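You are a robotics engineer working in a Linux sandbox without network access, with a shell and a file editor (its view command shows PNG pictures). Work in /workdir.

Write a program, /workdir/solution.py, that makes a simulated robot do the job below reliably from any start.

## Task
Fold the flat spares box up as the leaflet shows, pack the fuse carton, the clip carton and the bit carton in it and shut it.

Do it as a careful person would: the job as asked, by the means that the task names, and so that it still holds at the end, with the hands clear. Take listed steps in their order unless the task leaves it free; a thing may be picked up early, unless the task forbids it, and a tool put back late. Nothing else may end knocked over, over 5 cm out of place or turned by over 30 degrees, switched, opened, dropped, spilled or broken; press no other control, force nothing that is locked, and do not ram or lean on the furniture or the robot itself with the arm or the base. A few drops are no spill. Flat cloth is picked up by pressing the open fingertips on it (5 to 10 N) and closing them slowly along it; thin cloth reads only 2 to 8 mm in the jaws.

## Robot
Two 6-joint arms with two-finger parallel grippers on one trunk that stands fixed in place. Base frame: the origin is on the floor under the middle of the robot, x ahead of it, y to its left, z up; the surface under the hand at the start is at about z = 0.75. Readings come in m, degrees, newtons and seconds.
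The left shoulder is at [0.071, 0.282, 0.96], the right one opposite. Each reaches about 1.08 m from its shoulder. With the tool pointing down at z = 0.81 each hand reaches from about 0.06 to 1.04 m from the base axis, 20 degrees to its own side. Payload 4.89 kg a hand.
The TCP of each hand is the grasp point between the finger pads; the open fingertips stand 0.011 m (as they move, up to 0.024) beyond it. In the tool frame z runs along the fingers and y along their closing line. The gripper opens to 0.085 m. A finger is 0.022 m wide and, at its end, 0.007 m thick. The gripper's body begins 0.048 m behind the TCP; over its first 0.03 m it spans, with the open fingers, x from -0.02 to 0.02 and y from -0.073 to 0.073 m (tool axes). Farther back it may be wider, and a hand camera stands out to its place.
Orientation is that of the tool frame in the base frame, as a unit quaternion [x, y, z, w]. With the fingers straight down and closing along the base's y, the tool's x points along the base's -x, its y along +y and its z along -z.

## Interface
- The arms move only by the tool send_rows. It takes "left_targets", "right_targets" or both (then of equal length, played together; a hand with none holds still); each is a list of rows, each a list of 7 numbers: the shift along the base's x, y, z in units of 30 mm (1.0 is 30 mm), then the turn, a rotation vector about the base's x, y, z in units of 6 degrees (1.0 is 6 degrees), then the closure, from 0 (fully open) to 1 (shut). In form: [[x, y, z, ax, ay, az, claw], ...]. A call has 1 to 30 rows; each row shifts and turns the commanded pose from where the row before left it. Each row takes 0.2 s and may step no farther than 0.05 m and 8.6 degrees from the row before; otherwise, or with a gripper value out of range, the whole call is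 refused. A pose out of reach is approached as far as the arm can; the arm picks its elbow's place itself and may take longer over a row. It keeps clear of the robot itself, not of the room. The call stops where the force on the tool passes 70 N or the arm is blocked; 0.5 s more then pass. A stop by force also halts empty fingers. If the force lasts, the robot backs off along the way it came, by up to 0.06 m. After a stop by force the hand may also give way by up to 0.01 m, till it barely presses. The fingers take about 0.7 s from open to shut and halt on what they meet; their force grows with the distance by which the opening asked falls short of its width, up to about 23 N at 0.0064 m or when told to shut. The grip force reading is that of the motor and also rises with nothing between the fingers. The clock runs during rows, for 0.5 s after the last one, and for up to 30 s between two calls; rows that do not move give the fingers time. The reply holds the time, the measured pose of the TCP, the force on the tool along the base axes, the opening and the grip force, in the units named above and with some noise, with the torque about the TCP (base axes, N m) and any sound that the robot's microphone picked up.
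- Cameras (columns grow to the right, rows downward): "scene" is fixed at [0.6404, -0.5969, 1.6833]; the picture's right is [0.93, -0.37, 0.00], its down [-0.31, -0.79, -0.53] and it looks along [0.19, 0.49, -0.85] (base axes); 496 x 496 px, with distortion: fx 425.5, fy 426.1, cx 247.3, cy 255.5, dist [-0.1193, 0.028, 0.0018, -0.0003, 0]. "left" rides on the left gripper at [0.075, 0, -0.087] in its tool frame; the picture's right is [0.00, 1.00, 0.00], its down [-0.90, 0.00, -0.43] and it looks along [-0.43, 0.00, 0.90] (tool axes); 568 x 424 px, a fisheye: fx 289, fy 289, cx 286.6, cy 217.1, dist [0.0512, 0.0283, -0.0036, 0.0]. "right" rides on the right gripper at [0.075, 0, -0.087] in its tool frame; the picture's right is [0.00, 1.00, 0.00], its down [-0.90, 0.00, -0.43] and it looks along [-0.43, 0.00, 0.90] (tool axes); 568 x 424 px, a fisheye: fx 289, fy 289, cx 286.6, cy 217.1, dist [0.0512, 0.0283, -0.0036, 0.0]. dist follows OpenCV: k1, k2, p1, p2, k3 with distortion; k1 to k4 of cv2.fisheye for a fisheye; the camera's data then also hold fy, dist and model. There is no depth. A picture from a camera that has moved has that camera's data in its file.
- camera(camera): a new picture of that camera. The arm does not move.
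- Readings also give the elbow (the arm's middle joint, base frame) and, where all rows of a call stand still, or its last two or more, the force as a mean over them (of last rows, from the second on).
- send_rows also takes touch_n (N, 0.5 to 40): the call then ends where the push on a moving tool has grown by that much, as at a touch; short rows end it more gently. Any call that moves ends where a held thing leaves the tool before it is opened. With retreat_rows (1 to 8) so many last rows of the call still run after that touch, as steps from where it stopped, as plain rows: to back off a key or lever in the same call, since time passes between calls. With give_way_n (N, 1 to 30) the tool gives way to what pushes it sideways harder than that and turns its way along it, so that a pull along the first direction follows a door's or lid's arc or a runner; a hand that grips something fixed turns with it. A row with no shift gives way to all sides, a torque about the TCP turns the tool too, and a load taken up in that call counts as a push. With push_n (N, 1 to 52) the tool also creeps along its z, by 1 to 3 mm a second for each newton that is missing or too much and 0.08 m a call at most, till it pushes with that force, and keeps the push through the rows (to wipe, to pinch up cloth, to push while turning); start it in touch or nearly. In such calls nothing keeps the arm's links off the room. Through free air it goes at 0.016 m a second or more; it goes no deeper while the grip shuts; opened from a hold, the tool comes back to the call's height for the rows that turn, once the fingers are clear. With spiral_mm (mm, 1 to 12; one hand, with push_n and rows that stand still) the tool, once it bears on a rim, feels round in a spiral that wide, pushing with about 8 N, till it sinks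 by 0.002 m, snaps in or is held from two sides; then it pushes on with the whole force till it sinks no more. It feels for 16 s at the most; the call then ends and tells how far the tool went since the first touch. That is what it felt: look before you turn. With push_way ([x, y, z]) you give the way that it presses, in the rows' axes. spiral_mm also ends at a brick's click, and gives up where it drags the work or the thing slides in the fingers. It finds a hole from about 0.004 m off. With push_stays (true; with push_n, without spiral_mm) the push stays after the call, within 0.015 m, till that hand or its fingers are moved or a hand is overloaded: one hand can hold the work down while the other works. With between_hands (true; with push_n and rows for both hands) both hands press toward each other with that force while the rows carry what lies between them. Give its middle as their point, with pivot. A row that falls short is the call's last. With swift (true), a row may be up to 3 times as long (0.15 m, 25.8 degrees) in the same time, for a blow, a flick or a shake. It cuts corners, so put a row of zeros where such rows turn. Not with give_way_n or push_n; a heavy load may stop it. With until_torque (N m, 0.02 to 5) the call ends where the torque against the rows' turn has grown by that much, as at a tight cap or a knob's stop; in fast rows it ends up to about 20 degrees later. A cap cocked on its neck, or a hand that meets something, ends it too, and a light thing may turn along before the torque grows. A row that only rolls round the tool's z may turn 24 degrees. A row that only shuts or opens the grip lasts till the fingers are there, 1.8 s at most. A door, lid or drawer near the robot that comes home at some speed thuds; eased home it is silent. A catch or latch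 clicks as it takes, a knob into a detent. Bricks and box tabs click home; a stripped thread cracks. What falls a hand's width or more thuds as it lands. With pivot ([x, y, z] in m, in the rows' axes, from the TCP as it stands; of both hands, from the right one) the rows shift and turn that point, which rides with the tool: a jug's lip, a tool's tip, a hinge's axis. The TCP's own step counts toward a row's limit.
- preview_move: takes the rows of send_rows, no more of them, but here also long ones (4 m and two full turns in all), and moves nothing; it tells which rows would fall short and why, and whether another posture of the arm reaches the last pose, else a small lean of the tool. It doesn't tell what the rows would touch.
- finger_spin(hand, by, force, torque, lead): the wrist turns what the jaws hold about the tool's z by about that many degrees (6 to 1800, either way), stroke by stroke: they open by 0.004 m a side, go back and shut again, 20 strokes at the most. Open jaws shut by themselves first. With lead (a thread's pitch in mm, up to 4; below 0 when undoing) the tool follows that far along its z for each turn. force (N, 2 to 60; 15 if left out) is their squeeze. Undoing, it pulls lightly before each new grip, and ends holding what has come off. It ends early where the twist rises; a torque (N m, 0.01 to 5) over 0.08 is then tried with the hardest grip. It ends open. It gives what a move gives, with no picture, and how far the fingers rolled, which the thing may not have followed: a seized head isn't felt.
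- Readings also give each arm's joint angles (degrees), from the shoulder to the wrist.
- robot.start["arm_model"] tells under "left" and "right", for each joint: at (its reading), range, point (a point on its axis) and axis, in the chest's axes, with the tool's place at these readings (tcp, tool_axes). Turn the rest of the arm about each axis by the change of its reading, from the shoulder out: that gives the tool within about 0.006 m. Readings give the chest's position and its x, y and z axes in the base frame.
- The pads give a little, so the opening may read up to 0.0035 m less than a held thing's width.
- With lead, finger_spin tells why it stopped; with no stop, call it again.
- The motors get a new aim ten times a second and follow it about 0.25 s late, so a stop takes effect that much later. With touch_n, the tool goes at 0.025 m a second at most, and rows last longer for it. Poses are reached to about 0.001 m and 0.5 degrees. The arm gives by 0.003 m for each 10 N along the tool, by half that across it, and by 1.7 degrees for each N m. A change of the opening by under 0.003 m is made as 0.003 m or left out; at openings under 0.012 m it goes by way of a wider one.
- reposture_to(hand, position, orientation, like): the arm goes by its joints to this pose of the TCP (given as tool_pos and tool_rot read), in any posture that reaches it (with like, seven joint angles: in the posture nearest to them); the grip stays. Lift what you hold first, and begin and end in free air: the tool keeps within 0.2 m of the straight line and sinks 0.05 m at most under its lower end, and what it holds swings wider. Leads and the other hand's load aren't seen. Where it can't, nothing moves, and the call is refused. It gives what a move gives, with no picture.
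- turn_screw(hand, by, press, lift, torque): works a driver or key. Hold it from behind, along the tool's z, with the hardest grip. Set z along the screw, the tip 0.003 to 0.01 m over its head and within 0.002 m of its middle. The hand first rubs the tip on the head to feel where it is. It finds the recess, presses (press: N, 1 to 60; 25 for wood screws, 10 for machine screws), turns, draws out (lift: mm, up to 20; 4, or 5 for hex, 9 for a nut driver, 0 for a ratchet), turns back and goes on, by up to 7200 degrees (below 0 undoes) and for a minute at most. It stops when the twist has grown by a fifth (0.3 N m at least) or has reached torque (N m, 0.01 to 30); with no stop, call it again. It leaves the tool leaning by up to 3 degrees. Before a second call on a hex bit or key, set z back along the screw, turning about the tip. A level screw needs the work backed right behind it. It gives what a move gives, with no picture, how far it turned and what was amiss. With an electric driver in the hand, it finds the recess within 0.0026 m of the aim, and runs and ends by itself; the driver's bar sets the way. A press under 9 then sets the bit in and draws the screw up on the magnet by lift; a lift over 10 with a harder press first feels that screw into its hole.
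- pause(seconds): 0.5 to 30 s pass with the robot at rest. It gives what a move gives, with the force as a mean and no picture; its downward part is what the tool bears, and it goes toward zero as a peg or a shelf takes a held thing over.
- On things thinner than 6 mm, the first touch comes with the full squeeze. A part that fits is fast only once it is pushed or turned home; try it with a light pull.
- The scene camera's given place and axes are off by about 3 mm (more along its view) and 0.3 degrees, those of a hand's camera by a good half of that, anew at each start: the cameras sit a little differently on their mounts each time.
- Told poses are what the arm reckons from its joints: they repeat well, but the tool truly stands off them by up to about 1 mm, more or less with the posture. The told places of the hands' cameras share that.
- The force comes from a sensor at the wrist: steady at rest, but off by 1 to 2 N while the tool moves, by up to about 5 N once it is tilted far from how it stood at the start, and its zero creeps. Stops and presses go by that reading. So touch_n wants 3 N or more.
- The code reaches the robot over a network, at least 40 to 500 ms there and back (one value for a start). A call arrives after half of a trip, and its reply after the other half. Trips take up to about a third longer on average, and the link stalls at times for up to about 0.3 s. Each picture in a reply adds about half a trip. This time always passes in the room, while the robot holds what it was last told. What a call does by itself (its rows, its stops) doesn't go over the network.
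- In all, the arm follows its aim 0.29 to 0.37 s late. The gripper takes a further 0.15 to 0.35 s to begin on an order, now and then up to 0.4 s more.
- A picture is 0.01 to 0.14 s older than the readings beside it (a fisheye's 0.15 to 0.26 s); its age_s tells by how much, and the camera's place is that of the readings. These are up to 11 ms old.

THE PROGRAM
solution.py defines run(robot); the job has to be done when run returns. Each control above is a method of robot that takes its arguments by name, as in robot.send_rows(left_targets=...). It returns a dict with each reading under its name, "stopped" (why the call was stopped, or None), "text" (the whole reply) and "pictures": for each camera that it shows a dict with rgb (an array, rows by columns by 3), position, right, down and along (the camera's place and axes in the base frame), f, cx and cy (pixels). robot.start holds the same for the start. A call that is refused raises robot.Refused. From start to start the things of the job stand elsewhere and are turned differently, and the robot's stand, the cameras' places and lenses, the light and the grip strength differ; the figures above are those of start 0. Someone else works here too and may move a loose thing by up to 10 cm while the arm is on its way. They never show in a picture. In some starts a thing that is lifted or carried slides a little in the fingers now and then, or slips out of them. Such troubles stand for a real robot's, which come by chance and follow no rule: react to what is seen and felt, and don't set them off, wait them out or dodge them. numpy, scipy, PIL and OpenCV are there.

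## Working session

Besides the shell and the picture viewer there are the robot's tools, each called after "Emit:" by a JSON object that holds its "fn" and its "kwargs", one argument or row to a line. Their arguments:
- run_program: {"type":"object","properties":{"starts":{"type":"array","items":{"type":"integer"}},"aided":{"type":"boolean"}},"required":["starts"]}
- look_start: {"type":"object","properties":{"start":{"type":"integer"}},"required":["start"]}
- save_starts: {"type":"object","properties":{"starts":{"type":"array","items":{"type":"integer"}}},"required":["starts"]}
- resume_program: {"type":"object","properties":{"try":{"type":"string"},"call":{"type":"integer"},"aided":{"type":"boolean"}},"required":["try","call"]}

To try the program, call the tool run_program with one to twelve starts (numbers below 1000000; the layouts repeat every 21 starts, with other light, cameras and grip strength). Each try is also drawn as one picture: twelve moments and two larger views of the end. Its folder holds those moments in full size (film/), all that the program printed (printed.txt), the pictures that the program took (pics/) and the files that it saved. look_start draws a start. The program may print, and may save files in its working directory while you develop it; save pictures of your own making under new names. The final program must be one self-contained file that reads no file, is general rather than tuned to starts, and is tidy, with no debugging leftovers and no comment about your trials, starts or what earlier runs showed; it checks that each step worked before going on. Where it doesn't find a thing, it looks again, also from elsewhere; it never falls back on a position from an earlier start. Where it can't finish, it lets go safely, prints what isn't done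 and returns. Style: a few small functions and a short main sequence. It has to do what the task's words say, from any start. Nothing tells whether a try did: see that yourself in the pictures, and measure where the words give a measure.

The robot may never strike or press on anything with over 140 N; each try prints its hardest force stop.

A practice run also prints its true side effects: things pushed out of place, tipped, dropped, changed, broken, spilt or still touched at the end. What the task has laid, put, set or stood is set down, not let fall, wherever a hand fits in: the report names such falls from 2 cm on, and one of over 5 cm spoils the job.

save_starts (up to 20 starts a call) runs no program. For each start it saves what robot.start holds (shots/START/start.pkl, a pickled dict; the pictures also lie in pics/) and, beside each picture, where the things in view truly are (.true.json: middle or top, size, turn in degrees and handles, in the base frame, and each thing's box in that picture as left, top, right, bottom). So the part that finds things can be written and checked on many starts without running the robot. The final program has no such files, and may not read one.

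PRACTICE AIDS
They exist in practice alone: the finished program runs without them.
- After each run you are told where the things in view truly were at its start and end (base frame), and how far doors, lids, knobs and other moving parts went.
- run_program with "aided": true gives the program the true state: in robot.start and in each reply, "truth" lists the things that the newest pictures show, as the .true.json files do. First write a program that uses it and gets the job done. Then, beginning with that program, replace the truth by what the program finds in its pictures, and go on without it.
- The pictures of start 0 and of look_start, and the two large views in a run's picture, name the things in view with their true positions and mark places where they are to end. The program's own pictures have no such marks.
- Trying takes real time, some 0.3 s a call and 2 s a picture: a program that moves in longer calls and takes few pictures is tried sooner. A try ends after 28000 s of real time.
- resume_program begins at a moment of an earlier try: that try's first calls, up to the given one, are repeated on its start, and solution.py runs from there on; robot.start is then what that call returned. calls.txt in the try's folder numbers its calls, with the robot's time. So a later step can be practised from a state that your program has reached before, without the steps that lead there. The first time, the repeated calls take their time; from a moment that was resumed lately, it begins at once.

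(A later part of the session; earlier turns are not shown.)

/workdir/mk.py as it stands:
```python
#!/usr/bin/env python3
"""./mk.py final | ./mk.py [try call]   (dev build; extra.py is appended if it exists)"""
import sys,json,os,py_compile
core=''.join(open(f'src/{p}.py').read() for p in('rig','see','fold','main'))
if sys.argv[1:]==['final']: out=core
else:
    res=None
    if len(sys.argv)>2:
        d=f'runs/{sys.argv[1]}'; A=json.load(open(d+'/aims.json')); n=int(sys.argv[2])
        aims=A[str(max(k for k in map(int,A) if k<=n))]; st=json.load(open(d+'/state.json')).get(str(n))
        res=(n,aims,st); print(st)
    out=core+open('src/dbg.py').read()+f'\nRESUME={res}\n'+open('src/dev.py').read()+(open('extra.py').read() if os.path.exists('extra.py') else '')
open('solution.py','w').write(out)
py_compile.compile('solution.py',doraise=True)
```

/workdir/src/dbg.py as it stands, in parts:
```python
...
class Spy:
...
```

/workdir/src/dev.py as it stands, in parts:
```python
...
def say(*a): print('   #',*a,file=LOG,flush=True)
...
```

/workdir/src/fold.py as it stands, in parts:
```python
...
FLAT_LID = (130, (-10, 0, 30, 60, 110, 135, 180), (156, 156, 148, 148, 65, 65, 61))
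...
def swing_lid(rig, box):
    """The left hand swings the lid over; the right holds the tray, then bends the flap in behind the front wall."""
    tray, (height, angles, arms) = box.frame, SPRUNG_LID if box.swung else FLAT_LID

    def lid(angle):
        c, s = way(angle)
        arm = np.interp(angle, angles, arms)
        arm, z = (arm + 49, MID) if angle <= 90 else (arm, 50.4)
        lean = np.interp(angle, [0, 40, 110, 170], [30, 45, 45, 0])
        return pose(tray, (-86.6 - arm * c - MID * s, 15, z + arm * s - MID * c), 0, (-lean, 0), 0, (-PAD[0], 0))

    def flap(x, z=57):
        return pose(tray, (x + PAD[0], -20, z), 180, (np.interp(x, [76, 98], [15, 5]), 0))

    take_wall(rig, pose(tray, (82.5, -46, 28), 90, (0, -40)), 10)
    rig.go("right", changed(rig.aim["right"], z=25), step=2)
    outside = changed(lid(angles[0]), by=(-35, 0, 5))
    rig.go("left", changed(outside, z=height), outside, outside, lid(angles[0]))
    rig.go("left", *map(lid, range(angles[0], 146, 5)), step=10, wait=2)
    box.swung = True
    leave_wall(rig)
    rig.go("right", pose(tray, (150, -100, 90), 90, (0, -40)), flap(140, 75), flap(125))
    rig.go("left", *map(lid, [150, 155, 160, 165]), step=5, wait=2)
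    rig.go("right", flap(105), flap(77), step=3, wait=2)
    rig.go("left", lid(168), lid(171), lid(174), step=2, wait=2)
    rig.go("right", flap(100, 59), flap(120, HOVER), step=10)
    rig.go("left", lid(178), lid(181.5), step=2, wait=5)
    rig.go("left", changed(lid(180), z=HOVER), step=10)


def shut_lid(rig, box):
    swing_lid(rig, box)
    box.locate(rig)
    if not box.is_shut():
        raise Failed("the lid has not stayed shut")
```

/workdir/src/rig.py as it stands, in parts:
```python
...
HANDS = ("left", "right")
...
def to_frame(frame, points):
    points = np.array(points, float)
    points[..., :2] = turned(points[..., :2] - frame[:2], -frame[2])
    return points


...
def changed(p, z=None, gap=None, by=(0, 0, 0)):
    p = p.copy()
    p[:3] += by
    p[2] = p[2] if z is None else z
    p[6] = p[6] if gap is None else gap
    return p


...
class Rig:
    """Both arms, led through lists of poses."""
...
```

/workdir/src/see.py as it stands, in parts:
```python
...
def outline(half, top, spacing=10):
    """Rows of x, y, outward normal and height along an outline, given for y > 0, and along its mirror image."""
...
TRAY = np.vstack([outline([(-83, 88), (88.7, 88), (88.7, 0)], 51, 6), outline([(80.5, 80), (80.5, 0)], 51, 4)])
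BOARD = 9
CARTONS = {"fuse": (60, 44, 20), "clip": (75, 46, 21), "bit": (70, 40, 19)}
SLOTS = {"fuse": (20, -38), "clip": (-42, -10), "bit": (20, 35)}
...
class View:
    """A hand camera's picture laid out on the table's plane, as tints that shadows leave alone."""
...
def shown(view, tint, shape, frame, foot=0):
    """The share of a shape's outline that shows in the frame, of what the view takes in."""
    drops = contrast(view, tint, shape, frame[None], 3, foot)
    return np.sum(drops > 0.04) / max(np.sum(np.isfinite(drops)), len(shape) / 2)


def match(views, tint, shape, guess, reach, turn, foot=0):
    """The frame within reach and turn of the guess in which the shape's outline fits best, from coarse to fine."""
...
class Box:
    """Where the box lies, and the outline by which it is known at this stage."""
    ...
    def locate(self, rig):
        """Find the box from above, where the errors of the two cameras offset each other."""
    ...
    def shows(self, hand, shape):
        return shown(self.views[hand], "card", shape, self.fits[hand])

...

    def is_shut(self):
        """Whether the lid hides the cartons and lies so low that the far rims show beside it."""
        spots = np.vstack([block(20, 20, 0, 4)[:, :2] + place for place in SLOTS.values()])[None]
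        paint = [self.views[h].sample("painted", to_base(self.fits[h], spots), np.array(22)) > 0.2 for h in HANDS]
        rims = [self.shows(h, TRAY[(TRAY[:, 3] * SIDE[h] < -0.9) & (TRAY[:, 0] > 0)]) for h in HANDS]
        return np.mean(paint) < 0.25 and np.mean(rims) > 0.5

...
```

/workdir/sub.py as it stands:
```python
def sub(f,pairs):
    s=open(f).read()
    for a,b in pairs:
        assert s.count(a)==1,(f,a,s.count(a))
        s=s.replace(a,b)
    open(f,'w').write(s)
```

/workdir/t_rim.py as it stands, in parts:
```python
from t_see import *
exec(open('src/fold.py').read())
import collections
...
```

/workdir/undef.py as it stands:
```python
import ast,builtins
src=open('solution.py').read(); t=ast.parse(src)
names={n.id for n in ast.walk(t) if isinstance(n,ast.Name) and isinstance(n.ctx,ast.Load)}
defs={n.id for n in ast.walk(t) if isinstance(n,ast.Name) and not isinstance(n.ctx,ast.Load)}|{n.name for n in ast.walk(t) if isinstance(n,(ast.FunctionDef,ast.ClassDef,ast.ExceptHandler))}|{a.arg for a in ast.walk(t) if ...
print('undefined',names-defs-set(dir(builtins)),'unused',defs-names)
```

```bash
cd /workdir && sed -n 1,30p t_see.py; cat > t_flat.py <<'E'
import sys,glob,json,numpy as np,os
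from PIL import Image
exec(open('src/rig.py').read()+open('src/see.py').read())
def load(f):
    d=json.load(open(f[:-4]+'.json')); d['rgb']=np.array(Image.open(f).convert('RGB')); return d
WINGS=outline([(-275,84),(-190,84)],41,5)
def pairs(r):
    fs=sorted(glob.glob(f'runs/{r}/pics/*_right.png'))
    out=[]
    for f in fs:
        n=int(os.path.basename(f)[:3]); l=f'runs/{r}/pics/{n-1:03d}_left.png'
        if os.path.exists(l): out.append((l,f))
    return out
def test(job):
    r,i=job
    V=[View(load(f)) for f in pairs(r)[i]]
    rough=match(V,'card',TRAY,np.array([690,-75,-10.]),110,35)
    fits=[match([v],'card',TRAY,rough,9,1.5) for v in V]
    return r,i,rough.round(),[round(float(shown(v,'card',TRAY,f)),2) for v,f in zip(V,fits)],[round(float(shown(v,'card',WINGS,f)),2) for v,f in zip(V,fits)]
if __name__=='__main__':
    from multiprocessing import Pool
    jobs=[(os.path.basename(d),i) for d in sorted(glob.glob('runs/058_*')+glob.glob('runs/053_*')+glob.glob('runs/05[567]_*')+glob.glob('runs/050_*')) for i in(-2,-1)]
    for o in Pool(4).map(test,jobs): print(*o)
E
python3 t_flat.py
```

```text
from data import *
import time
exec(open('src/rig.py').read()+open('src/see.py').read())
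np.set_printoptions(precision=1,suppress=True,linewidth=200)
def tframe(l):
    T=l['truth']; b=T['box']; f=np.array([b['centre'][0]*1000,b['centre'][1]*1000,wrap(b['yaw']+90)])
    P=[((0,0),b['centre'])]+[(p,T[n]['pivot']) for n,p in (('left side',(0,86.5)),('right side',(0,-86.5)),('front wall',(-86.6,0)),('back wall',(86.6,0))) if n in l['fresh']]
    if len(P)>2:
        A=np.array([p for p,_ in P],float); B=np.array([q[:2] for _,q in P])*1000
        a=(A-A.mean(0))@[1,1j]; bb=(B-B.mean(0))@[1,1j]; h=np.degrees(np.angle((bb*a.conj()).sum()))
        h=f[2]+np.clip(wrap(h-f[2]),-.5,.5); f=np.array([*(B.mean(0)-turned(A.mean(0),h)),h])
    return f
def tcarton(l,n):
    t=l['truth'][n+' carton']; return np.array([t['centre'][0]*1000,t['centre'][1]*1000,t['yaw']])
def err(f,t,m=360): return np.array([*to_frame(t,f[:2]),(f[2]-t[2]+m/2)%m-m/2])
EDGE=[500,560,500,550,555,600,605,605,500,600,505,650,550,550,510,655,500,500,605,600]
RUNS=[d[5:] for d in sorted(glob.glob('runs/03[389]_*'))]
if __name__=='__main__':
  for r in ['033_start3','033_start5','033_start14']+RUNS[8:]:
    L=looks(r); o=r[4:]+':'; e0=EDGE[int(r.split('t')[-1])%21]
    for l in L:
        t=tframe(l); V=[View(p) for p in pics(l)]; tag=l['tag']
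        if tag=='survey':
            o+=f' edge{table_edge(V)-e0:+d}'
            for n in CARTONS:
                c=spot_carton(V,n,e0); o+=f" {n}{None if c is None else err(c,tcarton(l,n),180).round().astype(int)}"
        elif tag in CARTONS:
            q,c=fit_carton(V[0],tag,tcarton(l,tag)+[6,-5,7],15,20); o+=f' |{tag}{err(c,tcarton(l,tag),180)}{q:.2f}'
        elif tag in('side','ears','tray','turned','wings','pulled','shut') and r[:3]!='033':
            b=Box(); b.shape=SPINE if tag in('side','ears') else SHUT if tag=='shut' else TRAY
050_start10 -2 [680. -76. -10.] [1.0, 0.98] [1.0, 1.0]
050_start10 -1 [683. -77. -11.] [1.0, 1.0] [0.0, 0.29]
050_start17 -2 [679. -75. -10.] [1.0, 1.0] [1.0, 1.0]
050_start17 -1 [679. -74. -11.] [1.0, 1.0] [0.0, 0.41]
050_start23 -2 [681. -75. -10.] [1.0, 0.88] [1.0, 1.0]
050_start23 -1 [682. -76. -11.] [1.0, 1.0] [0.0, 0.35]
050_start26 -2 [696. -75. -10.] [1.0, 0.98] [1.0, 1.0]
050_start26 -1 [699. -75. -11.] [1.0, 1.0] [0.06, 0.41]
050_start27 -2 [688. -71. -11.] [1.0, 0.99] [0.06, 0.41]
050_start27 -1 [686. -70. -11.] [1.0, 0.98] [0.12, 0.41]
050_start29 -2 [680. -75. -10.] [1.0, 0.99] [1.0, 1.0]
050_start29 -1 [681. -76. -10.] [1.0, 1.0] [0.0, 0.29]
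050_start30 -2 [695. -74.  -9.] [1.0, 0.98] [1.0, 1.0]
050_start30 -1 [696. -75. -11.] [0.98, 1.0] [0.06, 0.29]
050_start32 -2 [746. -75. -10.] [1.0, 0.95] [1.0, 1.0]
050_start32 -1 [748. -75. -10.] [1.0, 1.0] [0.06, 0.59]
050_start33 -2 [680. -76.  -9.] [0.98, 0.91] [0.24, 1.0]
050_start33 -1 [680. -76. -10.] [0.99, 1.0] [0.0, 0.35]
050_start40 -2 [698. -73. -10.] [0.98, 0.95] [1.0, 1.0]
050_start40 -1 [699. -75. -11.] [0.95, 1.0] [0.06, 0.29]
053_start42 -2 [680. -73.  -9.] [0.99, 0.98] [0.94, 1.0]
053_start42 -1 [682. -74. -10.] [0.99, 1.0] [0.0, 0.29]
053_start43 -2 [681. -77. -10.] [1.0, 0.99] [1.0, 1.0]
053_start43 -1 [681. -77. -11.] [1.0, 1.0] [0.06, 0.41]
053_start45 -2 [680. -76.  -9.] [0.87, 1.0] [1.0, 1.0]
053_start45 -1 [678. -75. -10.] [0.91, 1.0] [0.06, 0.24]
053_start46 -2 [680. -75. -10.] [1.0, 0.99] [1.0, 1.0]
053_start46 -1 [682. -76. -11.] [1.0, 1.0] [0.06, 0.47]
053_start48 -2 [694. -75.  -9.] [0.99, 0.99] [1.0, 1.0]
053_start48 -1 [696. -76. -10.] [1.0, 1.0] [0.06, 0.29]
053_start49 -2 [698. -78. -10.] [1.0, 0.93] [1.0, 1.0]
053_start49 -1 [699. -79. -10.] [1.0, 0.98] [0.0, 0.29]
053_start55 -2 [680. -74. -10.] [1.0, 0.94] [1.0, 1.0]
053_start55 -1 [682. -74. -11.] [1.0, 0.98] [0.06, 0.47]
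053_start56 -2 [680. -72. -10.] [0.99, 0.99] [0.12, 1.0]
053_start56 -1 [681. -72. -11.] [0.98, 1.0] [0.0, 0.35]
053_start57 -2 [747. -75. -10.] [1.0, 0.91] [1.0, 1.0]
053_start57 -1 [747. -75. -11.] [1.0, 0.99] [0.0, 0.29]
053_start58 -2 [680. -75. -10.] [1.0, 0.96] [1.0, 1.0]
053_start58 -1 [682. -75. -10.] [1.0, 1.0] [0.0, 0.24]
053_start60 -2 [696. -75. -10.] [1.0, 1.0] [1.0, 1.0]
053_start60 -1 [696. -75. -11.] [1.0, 0.99] [0.06, 0.47]
053_start62 -2 [680. -74. -10.] [1.0, 0.99] [1.0, 1.0]
053_start62 -1 [679. -76.  -9.] [1.0, 1.0] [0.0, 0.06]
055_start42 -2 [682. -73. -10.] [0.98, 0.98] [0.0, 0.18]
055_start42 -1 [709. -79. -12.] [0.99, 1.0] [0.0, 0.41]
056_start42 -2 [682. -73. -10.] [0.98, 0.98] [0.0, 0.18]
056_start42 -1 [687. -77. -11.] [0.99, 1.0] [0.0, 0.29]
057_start42 -2 [682. -73. -10.] [0.97, 0.98] [0.0, 0.24]
057_start42 -1 [688. -74. -11.] [0.99, 1.0] [0.0, 0.29]
058_start100 -2 [680. -76. -10.] [0.93, 0.97] [1.0, 1.0]
058_start100 -1 [679. -77. -11.] [0.99, 0.99] [0.0, 0.41]
058_start101 -2 [684. -76. -10.] [0.99, 0.88] [1.0, 1.0]
058_start101 -1 [676. -74. -10.] [0.98, 0.99] [0.0, 0.12]
058_start102 -2 [696. -75. -10.] [1.0, 0.87] [1.0, 1.0]
058_start102 -1 [699. -76. -11.] [1.0, 0.94] [0.06, 0.35]
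058_start103 -2 [683. -73. -10.] [1.0, 0.98] [1.0, 0.82]
058_start103 -1 [679. -72. -10.] [1.0, 0.95] [1.0, 0.82]
058_start104 -2 [681. -76. -10.] [1.0, 1.0] [1.0, 1.0]
058_start104 -1 [681. -76. -11.] [1.0, 1.0] [0.0, 0.47]
058_start105 -2 [681. -78. -10.] [1.0, 0.99] [1.0, 1.0]
058_start105 -1 [681. -78. -11.] [1.0, 0.98] [0.0, 0.47]
058_start106 -2 [683. -74. -10.] [0.99, 0.99] [1.0, 1.0]
058_start106 -1 [683. -74. -11.] [1.0, 1.0] [0.0, 0.35]
058_start107 -2 [683. -76. -10.] [1.0, 0.97] [1.0, 1.0]
058_start107 -1 [683. -76. -11.] [1.0, 1.0] [0.0, 0.41]
058_start108 -2 [681. -74. -10.] [1.0, 0.95] [1.0, 1.0]
058_start108 -1 [682. -74. -10.] [1.0, 1.0] [0.06, 0.47]
058_start109 -2 [680. -73. -10.] [1.0, 0.99] [1.0, 1.0]
058_start109 -1 [681. -73. -11.] [1.0, 1.0] [0.0, 0.35]
058_start110 -2 [697. -74. -10.] [0.99, 0.95] [1.0, 1.0]
058_start110 -1 [700. -75. -11.] [1.0, 1.0] [0.06, 0.41]
058_start111 -2 [697. -77.  -9.] [1.0, 0.99] [1.0, 1.0]
058_start111 -1 [698. -77. -11.] [1.0, 1.0] [0.06, 0.41]
```

```bash
cd /workdir && python3 - <<'E'
from sub import sub
sub('src/see.py',[
("""BOARD = 9
""","""WINGS = outline([(-275, 84), (-190, 84)], 41, 5)  # as they stand on the lid while it lies flat behind the tray
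BOARD = 9
"""),
("""    def is_shut(self):""","""    def has_sprung(self):
        \"\"\"Whether the lid has been swung over and does not lie flat again.\"\"\"
        return self.swung and max(self.shows(h, WINGS) for h in HANDS) < 0.75

    def is_shut(self):"""),
])
sub('src/fold.py',[
("SPRUNG_LID if box.swung else FLAT_LID","SPRUNG_LID if box.has_sprung() else FLAT_LID"),
("by=(-35, 0, 5))","by=(-58, 0, 5))"),
])
E
cat > extra.py <<'E'

_go=Rig.go
def go(g,hand,*p,**k):
    if hand=='left' and len(p)==4 and abs(p[0][2]-130)<1:
        for q in (p[0],changed(p[1],z=10),p[1],p[3]):
            _go(g,hand,q,wait=2); say('asked',to_frame(LAST[0],q[:3]),q[:3])
    elif len(p)>15 and k.get('step')==10:
        for i in range(0,len(p),4): _go(g,hand,*p[i:i+4],**k)
    else: return _go(g,hand,*p,**k)
Rig.go=go
def run(robot):
    rig,box=Rig(Spy(robot)),Box(); RIG.append(rig)
    box.frame=np.array([682,-72,-10.]); LAST[0]=box.frame; box.edge=600; box.shape=TRAY; box.swung=True
    box.locate(rig); print('sprung',box.has_sprung())
    try: shut_lid(rig,box)
    except Failed as e: print(e)
E
./mk.py
```

```text
(no output)
```

Emit:
{"fn": "resume_program", "kwargs": {
  "try": "058_start103",
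  "call": 229,
  "aided": true
}}

```text
start 103: the program ran to its end; ended at 584 s after 31 calls; force stops 0; side effects: none; picture: runs/060_start103/film.png
truly, at the start (base frame, m): flat spares box middle [0.765, -0.051, 0.751], turned 143.0 degrees; fuse carton middle [0.682, 0.278, 0.769], turned -123.0 degrees; flat spares box inside top [0.764, -0.053, 0.753], turned 143.0 degrees; clip carton middle [0.754, 0.239, 0.769], turned -119.0 degrees; bit carton middle [0.826, 0.2, 0.768], turned -115.0 degrees; flat spares box lid middle [0.635, -0.226, 0.751], turned to -0.0 degrees (shut 90.0, open 0.0); flat spares box right lid wing middle [0.552, -0.168, 0.751], turned to 0.0 degrees (shut 90.0, open 0.0); flat spares box back wall middle [0.699, -0.141, 0.751], turned to -0.0 degrees (shut 90.0, open 0.0); spares board middle [0.754, 0.239, 0.754], turned -119.0 degrees; flat spares box lid flap middle [0.575, -0.307, 0.751], turned to 0.0 degrees (shut 90.0, open 0.0); flat spares box right back ear middle [0.61, -0.074, 0.751], turned to 0.0 degrees (shut 90.0, open 0.0); flat spares box left lid wing middle [0.715, -0.288, 0.751], turned to 0.0 degrees (shut 90.0, open 0.0); steel parts dish middle [0.78, 0.54, 0.762], turned -90.0 degrees; flat spares box left back ear middle [0.788, -0.206, 0.751], turned to 0.0 degrees (shut 90.0, open 0.0); flat spares box right side middle [0.676, 0.015, 0.751], turned to 0.0 degrees (shut 90.0, open 0.0); flat spares box left side middle [0.854, -0.117, 0.751], turned to -0.0 degrees (shut 90.0, open 0.0)
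truly, at the end (base frame, m): flat spares box right lid wing middle [0.706, 0.004, 0.781], turned to 94.8 degrees (shut 90.0, open 0.0); flat spares box left lid wing middle [0.677, -0.154, 0.782], turned to 95.1 degrees (shut 90.0, open 0.0); flat spares box right side middle [0.711, 0.01, 0.776], turned to 90.2 degrees (shut 90.0, open 0.0); flat spares box left side middle [0.68, -0.16, 0.776], turned to 90.0 degrees (shut 90.0, open 0.0); flat spares box lid middle [0.688, -0.074, 0.8], turned to 92.6 degrees (shut 90.0, open 0.0); flat spares box wall top middle [0.777, -0.09, 0.801], turned to 82.5 degrees (shut 90.0, open 0.0); flat spares box lid flap middle [0.769, -0.089, 0.78], turned to 87.1 degrees (shut 90.0, open 0.0); flat spares box inner wall middle [0.774, -0.09, 0.777], turned to 96.6 degrees (shut 90.0, open 0.0); flat spares box front wall middle [0.781, -0.091, 0.776], turned to 89.5 degrees (shut 90.0, open 0.0); flat spares box back wall middle [0.609, -0.06, 0.776], turned to 87.4 degrees (shut 90.0, open 0.0); spares board middle [0.754, 0.239, 0.754], turned -119.0 degrees
truly, parts that move: flat spares box lid turns from 90 (shut) to 0 (open) degrees: -0 at the start, -2.1 to 92.6 on the way, 92.6 at the end; flat spares box right lid wing turns from 90 (shut) to 0 (open) degrees: 0 at the start, 0 to 94.9 on the way, 94.8 at the end; flat spares box back wall turns from 90 (shut) to 0 (open) degrees: -0 at the start, -0.3 to 90.5 on the way, 87.4 at the end; flat spares box lid flap turns from 90 (shut) to 0 (open) degrees: 0 at the start, 0 to 97.8 on the way, 87.1 at the end; flat spares box right back ear turns from 90 (shut) to 0 (open) degrees: 0 at the start, 0 to 90.5 on the way, 89.4 at the end; flat spares box left lid wing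 turns from 90 (shut) to 0 (open) degrees: 0 at the start, 0 to 97.9 on the way, 95.1 at the end; flat spares box left back ear turns from 90 (shut) to 0 (open) degrees: 0 at the start, 0 to 90.1 on the way, 89.4 at the end; flat spares box right side turns from 90 (shut) to 0 (open) degrees: 0 at the start, 0 to 90.2 on the way, 90.2 at the end
sprung False
```

```bash
cd /workdir && cat runs/060_start103/long.txt | cut -c1-240 | sed -n 7,40p
```

```text
  7         l[-30.4 139.5 269.7]g85 f[0.4 0.6 0.1] r[ 82.7 -45.6  27.9]g10 f[-0.1  1.6  6.9] box(-0,1,1,h179,t0) L=90 R=90 lb=90 rb=90 F=90 T=82 I=98 lid=-2 lw=95 rw=95
  8         l[-361.     4.9  141.2]g0 f[ 1.1 -0.   0.4] r[ 82.8 -45.6  27.9]g10 f[0.  1.6 6.8] box(-0,1,1,h179,t0) L=90 R=90 lb=90 rb=90 F=90 T=82 I=98 lid=-2 rw=95 fl=58
   # asked [-355.     5.5  130. ] [343.8 -10.8 130. ]
  9         l[-355.9    5.3   10.1]g0 f[0.7 0.  0.6] r[ 82.8 -45.6  27.9]g10 f[0.2 1.8 6.9] box(-0,1,1,h179,t0) L=90 R=90 lb=90 rb=90 F=90 T=82 I=98 lid=-2 lw=95 rw=95 fl=58
   # asked [-355.     5.5   10. ] [343.8 -10.8  10. ]
 10         l[-355.5    5.3  -35.7]g0 f[0.7 0.2 0.6] r[ 82.9 -45.5  27.9]g10 f[0.3 2.2 6.9] box(-0,1,1,h179,t0) L=90 R=90 lb=90 rb=90 F=90 T=82 I=98 lid=-2 lw=95 rw=95 fl=58
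   # asked [-355.     5.5  -36.1] [343.8 -10.8 -36.1]
 11         l[-298.3   15.2  -40.9]g0 f[ 0.6 -0.1  0.3] r[ 82.9 -45.5  27.9]g10 f[-0.1  1.9  6.8] box(-0,1,1,h179,t0) L=90 R=90 lb=90 F=90 T=82 I=98 lw=95 rw=95 fl=62
   # asked [-297.8   15.   -41.1] [401.8 -10.8 -41.1]
 12         l[-299.5   15.2   11.8]g0 f[-0.4  0.7 -0.2] r[ 83.1 -45.3  27.9]g10 f[0.4 3.5 7.2] box(-0,1,1,h-180,t0) L=90 R=90 lb=90 F=90 T=82 I=98 B=5 lid=4 lw=95 rw=95 fl=59
 13         l[-276.2   15.    76.5]g0 f[-0.2  0.1 -0.4] r[ 83.1 -45.3  28. ]g10 f[2.4 1.3 4.8] box(-0,1,1,h179,t0) L=90 R=90 lb=90 F=90 T=82 I=98 B=16 lid=13 lw=95 rw=95 fl=58
 14         l[-235.5   15.1  132. ]g0 f[ 0.1  0.2 -0.4] r[ 83.2 -45.4  27.9]g10 f[2.4 1.9 6.2] box(-0,1,1,h179,t0) L=90 R=90 lb=90 F=90 T=82 I=98 B=34 lid=13 lw=95 rw=95 fl=58
 15         l[-175.4   15.7  164.8]g0 f[-0.   0.9  0.1] r[ 83.2 -45.5  27.9]g10 f[1.6 2.3 6.6] box(0,-0,1,h-180,t0) L=90 R=90 lb=90 F=90 T=82 I=98 B=56 lid=12 lw=95 rw=95 fl=58
 16         l[-109.5   14.5  148. ]g0 f[-0.3  0.5  0.3] r[ 83.2 -45.4  27.9]g10 f[1.8 2.5 6.4] box(-0,1,1,h-180,t0) L=90 lb=90 rb=90 F=90 T=82 I=98 B=79 lid=9 lw=95 rw=95 fl=58
 17         l[-76.8  15.3 114. ]g0 f[-0.9  0.   1.3] r[ 83.2 -45.6  27.9]g10 f[2.  1.6 5.8] box(0,-0,0,h179,t0) L=90 lb=90 rb=90 F=90 T=82 I=98 B=90 lid=14 lw=95 rw=95 fl=58
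 18         l[-59.2  15.   98.3]g0 f[-1.3  0.6  1.1] r[ 83.5 -45.7  28. ]g10 f[3.  3.4 6.4] box(1,1,0,h179,t0) L=90 lb=90 rb=90 F=90 T=82 I=98 B=90 lid=34 lw=95 rw=95 fl=58
 19         l[-45.2  15.2  85.3]g0 f[-0.4  0.   1.6] r[ 83.5 -45.4  27.9]g10 f[3.3 3.2 7.2] box(1,1,1,h179,t0) L=90 lb=90 rb=90 F=90 T=82 I=98 B=90 lid=54 lw=95 rw=95 fl=58
 20         l[-45.2  15.3  85.6]g0 f[-0.9  0.4  2.7] r[ 83.6 -44.6  27.6]g27 f[ 1.3  0.9 -0.7] box(1,1,0,h179,t0) L=90 lb=90 rb=90 F=90 T=82 I=97 B=90 lid=53 lw=98 rw=95 fl=58
 21         l[-45.1  15.4  85.1]g0 f[-0.2  0.7  1.1] r[ 82.7 -89.6  81.5]g27 f[ 1.3  1.3 -0.7] box(1,1,0,h179,t0) L=90 R=90 lb=90 rb=90 T=82 I=97 B=90 lid=54 lw=95 rw=95 fl=58
 22         l[-45.1  15.2  85.2]g0 f[-0.4 -0.2  1.1] r[135.1 -19.8  57.8]g0 f[0.2 0.2 0.6] box(1,1,0,h179,t0) R=90 lb=90 rb=90 F=90 T=82 I=97 B=90 lid=53 lw=95 rw=95 fl=58
 23         l[-37.3  14.8  67.6]g0 f[0.2 0.3 1.4] r[135.1 -19.9  57.5]g0 f[ 0.  -0.1  0.7] box(2,-0,0,h179,t0) R=90 lb=90 rb=90 F=90 T=82 I=97 B=90 lid=73 lw=95 rw=95 fl=58
 24         l[-37.9  14.3  69.8]g0 f[-2.6  1.   6.3] r[ 88.5 -20.2  56.2]g0 f[2.3 0.2 0.4] box(2,-0,0,h179,t0) R=90 lb=90 rb=90 F=90 T=82 I=97 B=90 lid=70 lw=95 rw=95 fl=98
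 25         l[-36.4  14.4  61.4]g0 f[-3.4 -0.5  6.3] r[ 88.8 -20.   56.7]g0 f[ 3.8 -0.4  0.2] box(2,-0,0,h179,t0) R=90 lb=90 rb=90 F=90 T=82 I=97 B=90 lid=81 lw=95 rw=95 fl=95
 26         l[-36.4  14.8  58.6]g0 f[-0.6  0.3  2.1] r[131.2 -19.2 110. ]g0 f[-0.1 -0.3  0.1] box(2,-0,0,h179,t0) R=90 lb=90 rb=90 F=90 T=82 I=97 B=89 lid=84 lw=95 rw=95 fl=94
 27         l[-36.6  14.7  51.1]g0 f[-0.1  0.5  2.5] r[131.1 -19.2 109.9]g0 f[-0.1 -0.2 -0.3] box(2,-0,0,h179,t0) L=90 R=90 lb=90 rb=90 F=90 T=82 B=88 lid=92 lw=95 rw=95 fl=87
 28         l[-36.2  14.5 110.4]g0 f[ 0.4  0.5 -0.4] r[131.2 -19.2 109.8]g0 f[-0.3 -0.  -0.1] box(2,-0,0,h179,t0) R=90 lb=89 rb=89 F=90 T=82 I=97 B=87 lid=93 lw=95 rw=95 fl=87
 29         l[-19.  139.1 256.7]g85 f[ 0.3  0.5 -0.1] r[  26.9 -138.6  257.5]g85 f[0.1 0.4 0.7] box(2,-0,0,h179,t0) L=90 R=90 lb=89 rb=89 F=90 T=82 I=97 lid=93 lw=95 rw=95 fl=87
 31 seen    box(2,1,0,h-180,t0) L=90 R=90 lb=89 rb=89 F=90 T=82 I=97 lid=93 lw=95 rw=95 fl=87
   # err [2.3 0.8 0.3] [array([3.4, 0.5, 0.5]), array([1.1, 1.1, 0.1])] [1.0, 1.0]
   # shown 15 1.00
   # shown 15 1.00
```

```bash
cd /workdir && mv extra.py old/extra_lid2.py && ./mk.py final && python3 undef.py; awk 'length>120' solution.py; cp solution.py old/solution_final2.py
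```

```text
undefined set() unused {'lies_at', 'go', 'shows', 'locate', 'pause', 'holds', '_', 'run', 'move', '__init__', 'is_shut', 'force', 'has_sprung', 'sample'}
```

Emit:
{"fn": "run_program", "kwargs": {
  "starts": [112,113,114,115,116,117,118,119,120,121,122,124]
}}

```text
start 112: the program ran to its end; ended at 540 s after 232 calls; force stops 0; side effects: none; picture: runs/061_start112/film.png
truly, at the start (base frame, m): flat spares box middle [0.808, -0.271, 0.751], turned -10.0 degrees; fuse carton middle [0.743, 0.175, 0.769], turned -83.0 degrees; flat spares box inside top [0.809, -0.269, 0.753], turned -10.0 degrees; clip carton middle [0.823, 0.191, 0.769], turned -79.0 degrees; bit carton middle [0.904, 0.206, 0.768], turned -75.0 degrees; flat spares box left side middle [0.699, -0.251, 0.751], turned to 0.0 degrees (shut 90.0, open 0.0); flat spares box left back ear middle [0.719, -0.142, 0.751], turned to 0.0 degrees (shut 90.0, open 0.0); flat spares box left front ear middle [0.679, -0.361, 0.751], turned to -0.0 degrees (shut 90.0, open 0.0); flat spares box left lid wing middle [0.749, -0.036, 0.751], turned to 0.0 degrees (shut 90.0, open 0.0); flat spares box back wall middle [0.829, -0.161, 0.751], turned to -0.0 degrees (shut 90.0, open 0.0); spares board middle [0.823, 0.191, 0.754], turned -79.0 degrees; flat spares box front wall middle [0.788, -0.38, 0.751], turned to -0.0 degrees (shut 90.0, open 0.0); flat spares box lid middle [0.848, -0.057, 0.751], turned to 0.0 degrees (shut 90.0, open 0.0); flat spares box wall top middle [0.783, -0.408, 0.751], turned to -0.0 degrees (shut 90.0, open 0.0); steel parts dish middle [0.78, 0.54, 0.762], turned -90.0 degrees; flat spares box inner wall middle [0.779, -0.435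, 0.751], turned to 0.0 degrees (shut 90.0, open 0.0)
truly, at the end (base frame, m): flat spares box right lid wing middle [0.712, 0.003, 0.781], turned to 96.2 degrees (shut 90.0, open 0.0); flat spares box left lid wing middle [0.681, -0.154, 0.781], turned to 94.7 degrees (shut 90.0, open 0.0); flat spares box right side middle [0.718, 0.009, 0.776], turned to 89.9 degrees (shut 90.0, open 0.0); flat spares box left side middle [0.684, -0.161, 0.776], turned to 90.0 degrees (shut 90.0, open 0.0); flat spares box lid middle [0.694, -0.075, 0.8], turned to 92.7 degrees (shut 90.0, open 0.0); flat spares box wall top middle [0.783, -0.092, 0.801], turned to 82.1 degrees (shut 90.0, open 0.0); flat spares box lid flap middle [0.775, -0.091, 0.78], turned to 87.0 degrees (shut 90.0, open 0.0); flat spares box inner wall middle [0.779, -0.091, 0.777], turned to 96.9 degrees (shut 90.0, open 0.0); flat spares box front wall middle [0.786, -0.093, 0.776], turned to 89.5 degrees (shut 90.0, open 0.0); flat spares box back wall middle [0.615, -0.059, 0.776], turned to 87.4 degrees (shut 90.0, open 0.0); spares board middle [0.823, 0.191, 0.754], turned -79.0 degrees
truly, parts that move: flat spares box left side turns from 90 (shut) to 0 (open) degrees: 0 at the start, 0 to 156.6 on the way, 90 at the end; flat spares box left back ear turns from 90 (shut) to 0 (open) degrees: 0 at the start, -64.6 to 156.1 on the way, 89.4 at the end; flat spares box left front ear turns from 90 (shut) to 0 (open) degrees: -0 at the start, -64.6 to 147.9 on the way, 89.6 at the end; flat spares box left lid wing turns from 90 (shut) to 0 (open) degrees: 0 at the start, 0 to 161.2 on the way, 94.7 at the end; flat spares box back wall turns from 90 (shut) to 0 (open) degrees: -0 at the start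, -1.3 to 90.5 on the way, 87.4 at the end; flat spares box front wall turns from 90 (shut) to 0 (open) degrees: -0 at the start, -1.3 to 90.6 on the way, 89.5 at the end; flat spares box lid turns from 90 (shut) to 0 (open) degrees: 0 at the start, -1.6 to 92.7 on the way, 92.7 at the end; flat spares box wall top turns from 90 (shut) to 0 (open) degrees: -0 at the start, -0.1 to 97.6 on the way, 82.1 at the end
The box is folded, packed and shut.

start 113: the program ran to its end; ended at 655 s after 234 calls; force stops 0; side effects: none; picture: runs/061_start113/film.png
truly, at the start (base frame, m): flat spares box middle [0.732, -0.191, 0.751], turned -8.0 degrees; fuse carton middle [0.582, 0.278, 0.769], turned -110.0 degrees; flat spares box inside top [0.733, -0.189, 0.753], turned -8.0 degrees; clip carton middle [0.661, 0.255, 0.769], turned -106.0 degrees; bit carton middle [0.74, 0.232, 0.768], turned -102.0 degrees; flat spares box left side middle [0.622, -0.175, 0.751], turned to 0.0 degrees (shut 90.0, open 0.0); spares board middle [0.661, 0.255, 0.754], turned -106.0 degrees; flat spares box front wall middle [0.716, -0.301, 0.751], turned to -0.0 degrees (shut 90.0, open 0.0); flat spares box left front ear middle [0.606, -0.286, 0.751], turned to -0.0 degrees (shut 90.0, open 0.0); flat spares box wall top middle [0.712, -0.328, 0.751], turned to -0.0 degrees (shut 90.0, open 0.0); flat spares box back wall middle [0.748, -0.081, 0.751], turned to -0.0 degrees (shut 90.0, open 0.0); flat spares box left back ear middle [0.639, -0.065, 0.751], turned to 0.0 degrees (shut 90.0, open 0.0); flat spares box inner wall middle [0.708, -0.356, 0.751], turned to -0.0 degrees (shut 90.0, open 0.0); flat spares box right side middle [0.842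, -0.207, 0.751], turned to 0.0 degrees (shut 90.0, open 0.0); flat spares box right front ear middle [0.826, -0.318, 0.751], turned to -0.0 degrees (shut 90.0, open 0.0); flat spares box right back ear middle [0.858, -0.097, 0.751], turned to 0.0 degrees (shut 90.0, open 0.0)
truly, at the end (base frame, m): flat spares box right lid wing middle [0.69, 0.003, 0.782], turned to 97.3 degrees (shut 90.0, open 0.0); flat spares box left lid wing middle [0.663, -0.154, 0.782], turned to 96.3 degrees (shut 90.0, open 0.0); flat spares box right side middle [0.695, 0.009, 0.776], turned to 89.9 degrees (shut 90.0, open 0.0); flat spares box left side middle [0.665, -0.161, 0.776], turned to 89.9 degrees (shut 90.0, open 0.0); flat spares box lid middle [0.673, -0.075, 0.801], turned to 92.5 degrees (shut 90.0, open 0.0); flat spares box wall top middle [0.762, -0.09, 0.801], turned to 82.0 degrees (shut 90.0, open 0.0); flat spares box inner wall middle [0.759, -0.09, 0.777], turned to 97.1 degrees (shut 90.0, open 0.0); flat spares box front wall middle [0.766, -0.091, 0.776], turned to 89.5 degrees (shut 90.0, open 0.0); flat spares box back wall middle [0.594, -0.061, 0.776], turned to 87.5 degrees (shut 90.0, open 0.0); spares board middle [0.661, 0.255, 0.754], turned -106.0 degrees; big cross-head screwdriver middle [0.795, -0.525, 0.76], turned -72.0 degrees; mains tester screwdriver middle [0.864, -0.519, 0.756], turned -61.0 degrees
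truly, parts that move: flat spares box left side turns from 90 (shut) to 0 (open) degrees: 0 at the start, 0 to 156.9 on the way, 89.9 at the end; flat spares box front wall turns from 90 (shut) to 0 (open) degrees: -0 at the start, -1.2 to 90.5 on the way, 89.5 at the end; flat spares box left front ear turns from 90 (shut) to 0 (open) degrees: -0 at the start, -65.5 to 146.5 on the way, 89.6 at the end; flat spares box wall top turns from 90 (shut) to 0 (open) degrees: -0 at the start, -0.1 to 97.5 on the way, 82 at the end; flat spares box back wall turns from 90 (shut) to 0 (open) degrees: -0 at the start, -0.5 to 90.5 on the way, 87.5 at the end; flat spares box left back ear turns from 90 (shut) to 0 (open) degrees: 0 at the start, -65.5 to 159.2 on the way, 89.9 at the end; flat spares box inner wall turns from 90 (shut) to 0 (open) degrees: -0 at the start, -0 to 100.6 on the way, 97.1 at the end; flat spares box right side turns from 90 (shut) to 0 (open) degrees: 0 at the start, 0 to 158.4 on the way, 89.9 at the end
The box is folded, packed and shut.

start 114: the program ran to its end; ended at 541 s after 232 calls; force stops 0; side effects: none; picture: runs/061_start114/film.png
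truly, at the start (base frame, m): flat spares box middle [0.776, -0.04, 0.751], turned -150.0 degrees; fuse carton middle [0.856, 0.242, 0.769], turned 60.0 degrees; flat spares box inside top [0.777, -0.042, 0.753], turned -150.0 degrees; clip carton middle [0.783, 0.278, 0.769], turned 64.0 degrees; bit carton middle [0.709, 0.314, 0.768], turned 68.0 degrees; flat spares box right side middle [0.68, -0.096, 0.751], turned to 0.0 degrees (shut 90.0, open 0.0); steel parts dish middle [0.78, 0.59, 0.762], turned -90.0 degrees; spares board middle [0.783, 0.278, 0.754], turned 64.0 degrees; flat spares box right front ear middle [0.624, 0.002, 0.751], turned to -0.0 degrees (shut 90.0, open 0.0); flat spares box right back ear middle [0.735, -0.192, 0.751], turned to 0.0 degrees (shut 90.0, open 0.0); flat spares box right lid wing middle [0.799, -0.282, 0.751], turned to 0.0 degrees (shut 90.0, open 0.0); flat spares box front wall middle [0.721, 0.056, 0.751], turned to -0.0 degrees (shut 90.0, open 0.0); flat spares box back wall middle [0.832, -0.137, 0.751], turned to 0.0 degrees (shut 90.0, open 0.0); flat spares box wall top middle [0.707, 0.08, 0.751], turned to 0.0 degrees (shut 90.0, open 0.0); flat spares box inner wall middle [0.693, 0.104, 0.751], turned to 0.0 degrees (shut 90.0, open 0.0)
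truly, at the end (base frame, m): flat spares box right lid wing middle [0.712, 0.003, 0.781], turned to 94.5 degrees (shut 90.0, open 0.0); flat spares box left lid wing middle [0.68, -0.154, 0.781], turned to 96.0 degrees (shut 90.0, open 0.0); flat spares box right side middle [0.717, 0.008, 0.776], turned to 90.1 degrees (shut 90.0, open 0.0); flat spares box left side middle [0.683, -0.162, 0.776], turned to 89.9 degrees (shut 90.0, open 0.0); flat spares box lid middle [0.693, -0.075, 0.8], turned to 93.0 degrees (shut 90.0, open 0.0); flat spares box wall top middle [0.782, -0.093, 0.801], turned to 81.7 degrees (shut 90.0, open 0.0); flat spares box lid flap middle [0.774, -0.091, 0.779], turned to 86.7 degrees (shut 90.0, open 0.0); flat spares box inner wall middle [0.778, -0.092, 0.777], turned to 97.4 degrees (shut 90.0, open 0.0); flat spares box front wall middle [0.785, -0.094, 0.776], turned to 89.5 degrees (shut 90.0, open 0.0); flat spares box back wall middle [0.614, -0.06, 0.776], turned to 87.5 degrees (shut 90.0, open 0.0); spares board middle [0.783, 0.278, 0.754], turned 64.0 degrees; big cross-head screwdriver middle [0.895, -0.525, 0.76], turned -72.0 degrees
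truly, parts that move: flat spares box right side turns from 90 (shut) to 0 (open) degrees: 0 at the start, 0 to 157.7 on the way, 90.1 at the end; flat spares box right front ear turns from 90 (shut) to 0 (open) degrees: -0 at the start, -68.3 to 146.6 on the way, 89.6 at the end; flat spares box right back ear turns from 90 (shut) to 0 (open) degrees: 0 at the start, -68.3 to 158.3 on the way, 89.4 at the end; flat spares box right lid wing turns from 90 (shut) to 0 (open) degrees: 0 at the start, 0 to 161 on the way, 94.5 at the end; flat spares box front wall turns from 90 (shut) to 0 (open) degrees: -0 at the start, -1.3 to 90.6 on the way, 89.5 at the end; flat spares box back wall turns from 90 (shut) to 0 (open) degrees: 0 at the start, -1.7 to 90.5 on the way, 87.5 at the end; flat spares box wall top turns from 90 (shut) to 0 (open) degrees: 0 at the start, -0.1 to 97.6 on the way, 81.7 at the end; flat spares box inner wall turns from 90 (shut) to 0 (open) degrees: 0 at the start, 0 to 109.5 on the way, 97.4 at the end
The box is folded, packed and shut.

start 115: the program ran to its end; ended at 591 s after 231 calls; force stops 0; side effects: none; picture: runs/061_start115/film.png
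truly, at the start (base frame, m): flat spares box middle [0.675, -0.28, 0.751], turned 9.0 degrees; fuse carton middle [0.647, 0.212, 0.769], turned -123.0 degrees; flat spares box inside top [0.675, -0.278, 0.753], turned 9.0 degrees; clip carton middle [0.719, 0.172, 0.769], turned -119.0 degrees; bit carton middle [0.791, 0.133, 0.768], turned -115.0 degrees; flat spares box left side middle [0.565, -0.296, 0.751], turned to 0.0 degrees (shut 90.0, open 0.0); flat spares box left back ear middle [0.548, -0.187, 0.751], turned to 0.0 degrees (shut 90.0, open 0.0); flat spares box back wall middle [0.658, -0.17, 0.751], turned to -0.0 degrees (shut 90.0, open 0.0); flat spares box left front ear middle [0.582, -0.408, 0.751], turned to -0.0 degrees (shut 90.0, open 0.0); flat spares box front wall middle [0.692, -0.39, 0.751], turned to -0.0 degrees (shut 90.0, open 0.0); flat spares box left lid wing middle [0.542, -0.077, 0.751], turned to 0.0 degrees (shut 90.0, open 0.0); flat spares box lid middle [0.642, -0.065, 0.751], turned to 0.0 degrees (shut 90.0, open 0.0); flat spares box right side middle [0.785, -0.263, 0.751], turned to 0.0 degrees (shut 90.0, open 0.0); flat spares box wall top middle [0.696, -0.417, 0.751], turned to -0.0 degrees (shut 90.0, open 0.0); flat spares box right back ear middle [0.768, -0.153, 0.751], turned to 0.0 degrees (shut 90.0, open 0.0); flat spares box inner wall middle [0.7, -0.444, 0.751], turned to -0.0 degrees (shut 90.0, open 0.0)
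truly, at the end (base frame, m): flat spares box right lid wing middle [0.693, 0.007, 0.783], turned to 93.3 degrees (shut 90.0, open 0.0); flat spares box left lid wing middle [0.663, -0.15, 0.783], turned to 97.8 degrees (shut 90.0, open 0.0); flat spares box right side middle [0.697, 0.012, 0.776], turned to 90.0 degrees (shut 90.0, open 0.0); flat spares box left side middle [0.665, -0.158, 0.776], turned to 89.9 degrees (shut 90.0, open 0.0); flat spares box lid middle [0.674, -0.072, 0.802], turned to 91.8 degrees (shut 90.0, open 0.0); flat spares box wall top middle [0.763, -0.089, 0.801], turned to 81.3 degrees (shut 90.0, open 0.0); flat spares box lid flap middle [0.755, -0.087, 0.783], turned to 87.7 degrees (shut 90.0, open 0.0); flat spares box inner wall middle [0.759, -0.088, 0.777], turned to 97.8 degrees (shut 90.0, open 0.0); flat spares box front wall middle [0.766, -0.089, 0.776], turned to 89.5 degrees (shut 90.0, open 0.0); flat spares box back wall middle [0.595, -0.057, 0.776], turned to 87.4 degrees (shut 90.0, open 0.0); spares board middle [0.719, 0.172, 0.754], turned -119.0 degrees
truly, parts that move: flat spares box left side turns from 90 (shut) to 0 (open) degrees: 0 at the start, 0 to 154.8 on the way, 89.9 at the end; flat spares box left back ear turns from 90 (shut) to 0 (open) degrees: 0 at the start, -58.5 to 158.1 on the way, 89.4 at the end; flat spares box back wall turns from 90 (shut) to 0 (open) degrees: -0 at the start, -0.7 to 90.5 on the way, 87.4 at the end; flat spares box left front ear turns from 90 (shut) to 0 (open) degrees: -0 at the start, -58.5 to 148.7 on the way, 89.6 at the end; flat spares box front wall turns from 90 (shut) to 0 (open) degrees: -0 at the start, -1.3 to 90.5 on the way, 89.5 at the end; flat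 spares box left lid wing turns from 90 (shut) to 0 (open) degrees: 0 at the start, 0 to 166 on the way, 97.8 at the end; flat spares box lid turns from 90 (shut) to 0 (open) degrees: 0 at the start, -0.2 to 91.8 on the way, 91.8 at the end; flat spares box right side turns from 90 (shut) to 0 (open) degrees: 0 at the start, 0 to 158.8 on the way, 90 at the end
The box is folded, packed and shut.

start 116: the program ran to its end; ended at 543 s after 233 calls; force stops 0; side effects: none; picture: runs/061_start116/film.png
truly, at the start (base frame, m): flat spares box middle [0.781, -0.181, 0.751], turned -11.0 degrees; fuse carton middle [0.783, 0.231, 0.769], turned -66.0 degrees; flat spares box inside top [0.782, -0.179, 0.753], turned -11.0 degrees; clip carton middle [0.856, 0.27, 0.769], turned -62.0 degrees; bit carton middle [0.928, 0.308, 0.768], turned -58.0 degrees; flat spares box left side middle [0.672, -0.16, 0.751], turned to 0.0 degrees (shut 90.0, open 0.0); flat spares box left front ear middle [0.651, -0.27, 0.751], turned to -0.0 degrees (shut 90.0, open 0.0); steel parts dish middle [0.83, 0.59, 0.762], turned -90.0 degrees; spares board middle [0.856, 0.27, 0.754], turned -62.0 degrees; flat spares box left back ear middle [0.693, -0.051, 0.751], turned to 0.0 degrees (shut 90.0, open 0.0); flat spares box front wall middle [0.76, -0.29, 0.751], turned to -0.0 degrees (shut 90.0, open 0.0); flat spares box wall top middle [0.755, -0.317, 0.751], turned to -0.0 degrees (shut 90.0, open 0.0); flat spares box back wall middle [0.802, -0.071, 0.751], turned to -0.0 degrees (shut 90.0, open 0.0); flat spares box inner wall middle [0.75, -0.344, 0.751], turned to -0.0 degrees (shut 90.0, open 0.0); flat spares box left lid wing middle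 [0.723, 0.055, 0.751], turned to 0.0 degrees (shut 90.0, open 0.0); flat spares box lid flap middle [0.841, 0.132, 0.751], turned to 0.0 degrees (shut 90.0, open 0.0)
truly, at the end (base frame, m): flat spares box right lid wing middle [0.755, 0.005, 0.781], turned to 92.1 degrees (shut 90.0, open 0.0); flat spares box left lid wing middle [0.726, -0.153, 0.782], turned to 98.7 degrees (shut 90.0, open 0.0); flat spares box left side middle [0.729, -0.161, 0.776], turned to 89.9 degrees (shut 90.0, open 0.0); flat spares box right side middle [0.76, 0.009, 0.776], turned to 90.2 degrees (shut 90.0, open 0.0); flat spares box lid middle [0.737, -0.075, 0.8], turned to 92.6 degrees (shut 90.0, open 0.0); flat spares box wall top middle [0.827, -0.091, 0.801], turned to 81.5 degrees (shut 90.0, open 0.0); flat spares box lid flap middle [0.818, -0.09, 0.78], turned to 87.0 degrees (shut 90.0, open 0.0); flat spares box inner wall middle [0.823, -0.09, 0.777], turned to 97.6 degrees (shut 90.0, open 0.0); flat spares box front wall middle [0.83, -0.092, 0.776], turned to 89.5 degrees (shut 90.0, open 0.0); flat spares box back wall middle [0.658, -0.06, 0.776], turned to 87.5 degrees (shut 90.0, open 0.0); spares board middle [0.856, 0.27, 0.754], turned -62.0 degrees; big cross-head screwdriver middle [0.945, -0.525, 0.76], turned -72.0 degrees
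truly, parts that move: flat spares box left side turns from 90 (shut) to 0 (open) degrees: 0 at the start, 0 to 156.7 on the way, 89.9 at the end; flat spares box left front ear turns from 90 (shut) to 0 (open) degrees: -0 at the start, -64.8 to 147.5 on the way, 89.6 at the end; flat spares box left back ear turns from 90 (shut) to 0 (open) degrees: 0 at the start, -64.8 to 160.3 on the way, 89.4 at the end; flat spares box front wall turns from 90 (shut) to 0 (open) degrees: -0 at the start, -1.2 to 90.5 on the way, 89.5 at the end; flat spares box wall top turns from 90 (shut) to 0 (open) degrees: -0 at the start, -0 to 97.6 on the way, 81.5 at the end; flat spares box back wall turns from 90 (shut) to 0 (open) degrees: -0 at the start, -1.7 to 90.5 on the way, 87.5 at the end; flat spares box inner wall turns from 90 (shut) to 0 (open) degrees: -0 at the start, -0 to 105.3 on the way, 97.6 at the end; flat spares box left lid wing turns from 90 (shut) to 0 (open) degrees: 0 at the start, 0 to 168 on the way, 98.7 at the end
The box is folded, packed and shut.

start 117: the program ran to its end; ended at 548 s after 234 calls; force stops 0; side effects: none; picture: runs/061_start117/film.png
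truly, at the start (base frame, m): flat spares box middle [0.714, -0.246, 0.751], turned 3.0 degrees; fuse carton middle [0.679, 0.201, 0.769], turned -111.0 degrees; flat spares box inside top [0.714, -0.245, 0.753], turned 3.0 degrees; clip carton middle [0.758, 0.177, 0.769], turned -107.0 degrees; bit carton middle [0.836, 0.153, 0.768], turned -103.0 degrees; flat spares box left side middle [0.603, -0.252, 0.751], turned to 0.0 degrees (shut 90.0, open 0.0); flat spares box left front ear middle [0.609, -0.364, 0.751], turned to -0.0 degrees (shut 90.0, open 0.0); spares board middle [0.758, 0.177, 0.754], turned -107.0 degrees; steel parts dish middle [0.73, 0.54, 0.762], turned -90.0 degrees; flat spares box front wall middle [0.72, -0.358, 0.751], turned to -0.0 degrees (shut 90.0, open 0.0); flat spares box left back ear middle [0.599, -0.141, 0.751], turned to 0.0 degrees (shut 90.0, open 0.0); flat spares box wall top middle [0.721, -0.385, 0.751], turned to -0.0 degrees (shut 90.0, open 0.0); flat spares box inner wall middle [0.722, -0.413, 0.751], turned to -0.0 degrees (shut 90.0, open 0.0); flat spares box back wall middle [0.709, -0.135, 0.751], turned to -0.0 degrees (shut 90.0, open 0.0); flat spares box lid flap middle [0.7, 0.072, 0.751], turned to 0.0 degrees (shut 90.0, open 0.0); flat spares box right side middle [0.826, -0.241, 0.751], turned to 0.0 degrees (shut 90.0, open 0.0)
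truly, at the end (base frame, m): flat spares box right lid wing middle [0.692, 0.004, 0.781], turned to 97.4 degrees (shut 90.0, open 0.0); flat spares box left lid wing middle [0.663, -0.154, 0.781], turned to 95.3 degrees (shut 90.0, open 0.0); flat spares box right side middle [0.697, 0.009, 0.776], turned to 90.4 degrees (shut 90.0, open 0.0); flat spares box left side middle [0.666, -0.161, 0.776], turned to 90.0 degrees (shut 90.0, open 0.0); flat spares box lid middle [0.674, -0.074, 0.8], turned to 92.9 degrees (shut 90.0, open 0.0); flat spares box wall top middle [0.763, -0.09, 0.801], turned to 82.7 degrees (shut 90.0, open 0.0); flat spares box lid flap middle [0.755, -0.089, 0.779], turned to 86.8 degrees (shut 90.0, open 0.0); flat spares box inner wall middle [0.76, -0.09, 0.777], turned to 96.4 degrees (shut 90.0, open 0.0); flat spares box back wall middle [0.595, -0.06, 0.776], turned to 87.5 degrees (shut 90.0, open 0.0); flat spares box front wall middle [0.767, -0.091, 0.776], turned to 89.5 degrees (shut 90.0, open 0.0); spares board middle [0.758, 0.177, 0.754], turned -107.0 degrees
truly, parts that move: flat spares box left side turns from 90 (shut) to 0 (open) degrees: 0 at the start, 0 to 158.4 on the way, 90 at the end; flat spares box left front ear turns from 90 (shut) to 0 (open) degrees: -0 at the start, -70.6 to 146.2 on the way, 89.6 at the end; flat spares box front wall turns from 90 (shut) to 0 (open) degrees: -0 at the start, -1.3 to 90.6 on the way, 89.5 at the end; flat spares box left back ear turns from 90 (shut) to 0 (open) degrees: 0 at the start, -70.6 to 156.8 on the way, 89.4 at the end; flat spares box wall top turns from 90 (shut) to 0 (open) degrees: -0 at the start, -0 to 97.7 on the way, 82.7 at the end; flat spares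 box inner wall turns from 90 (shut) to 0 (open) degrees: -0 at the start, -0 to 99.6 on the way, 96.4 at the end; flat spares box back wall turns from 90 (shut) to 0 (open) degrees: -0 at the start, -1.1 to 90.5 on the way, 87.5 at the end; flat spares box lid flap turns from 90 (shut) to 0 (open) degrees: 0 at the start, 0 to 104.9 on the way, 86.8 at the end
The box is folded, packed and shut.

start 118: the program ran to its end; ended at 565 s after 235 calls; force stops 0; side effects: none; picture: runs/061_start118/film.png
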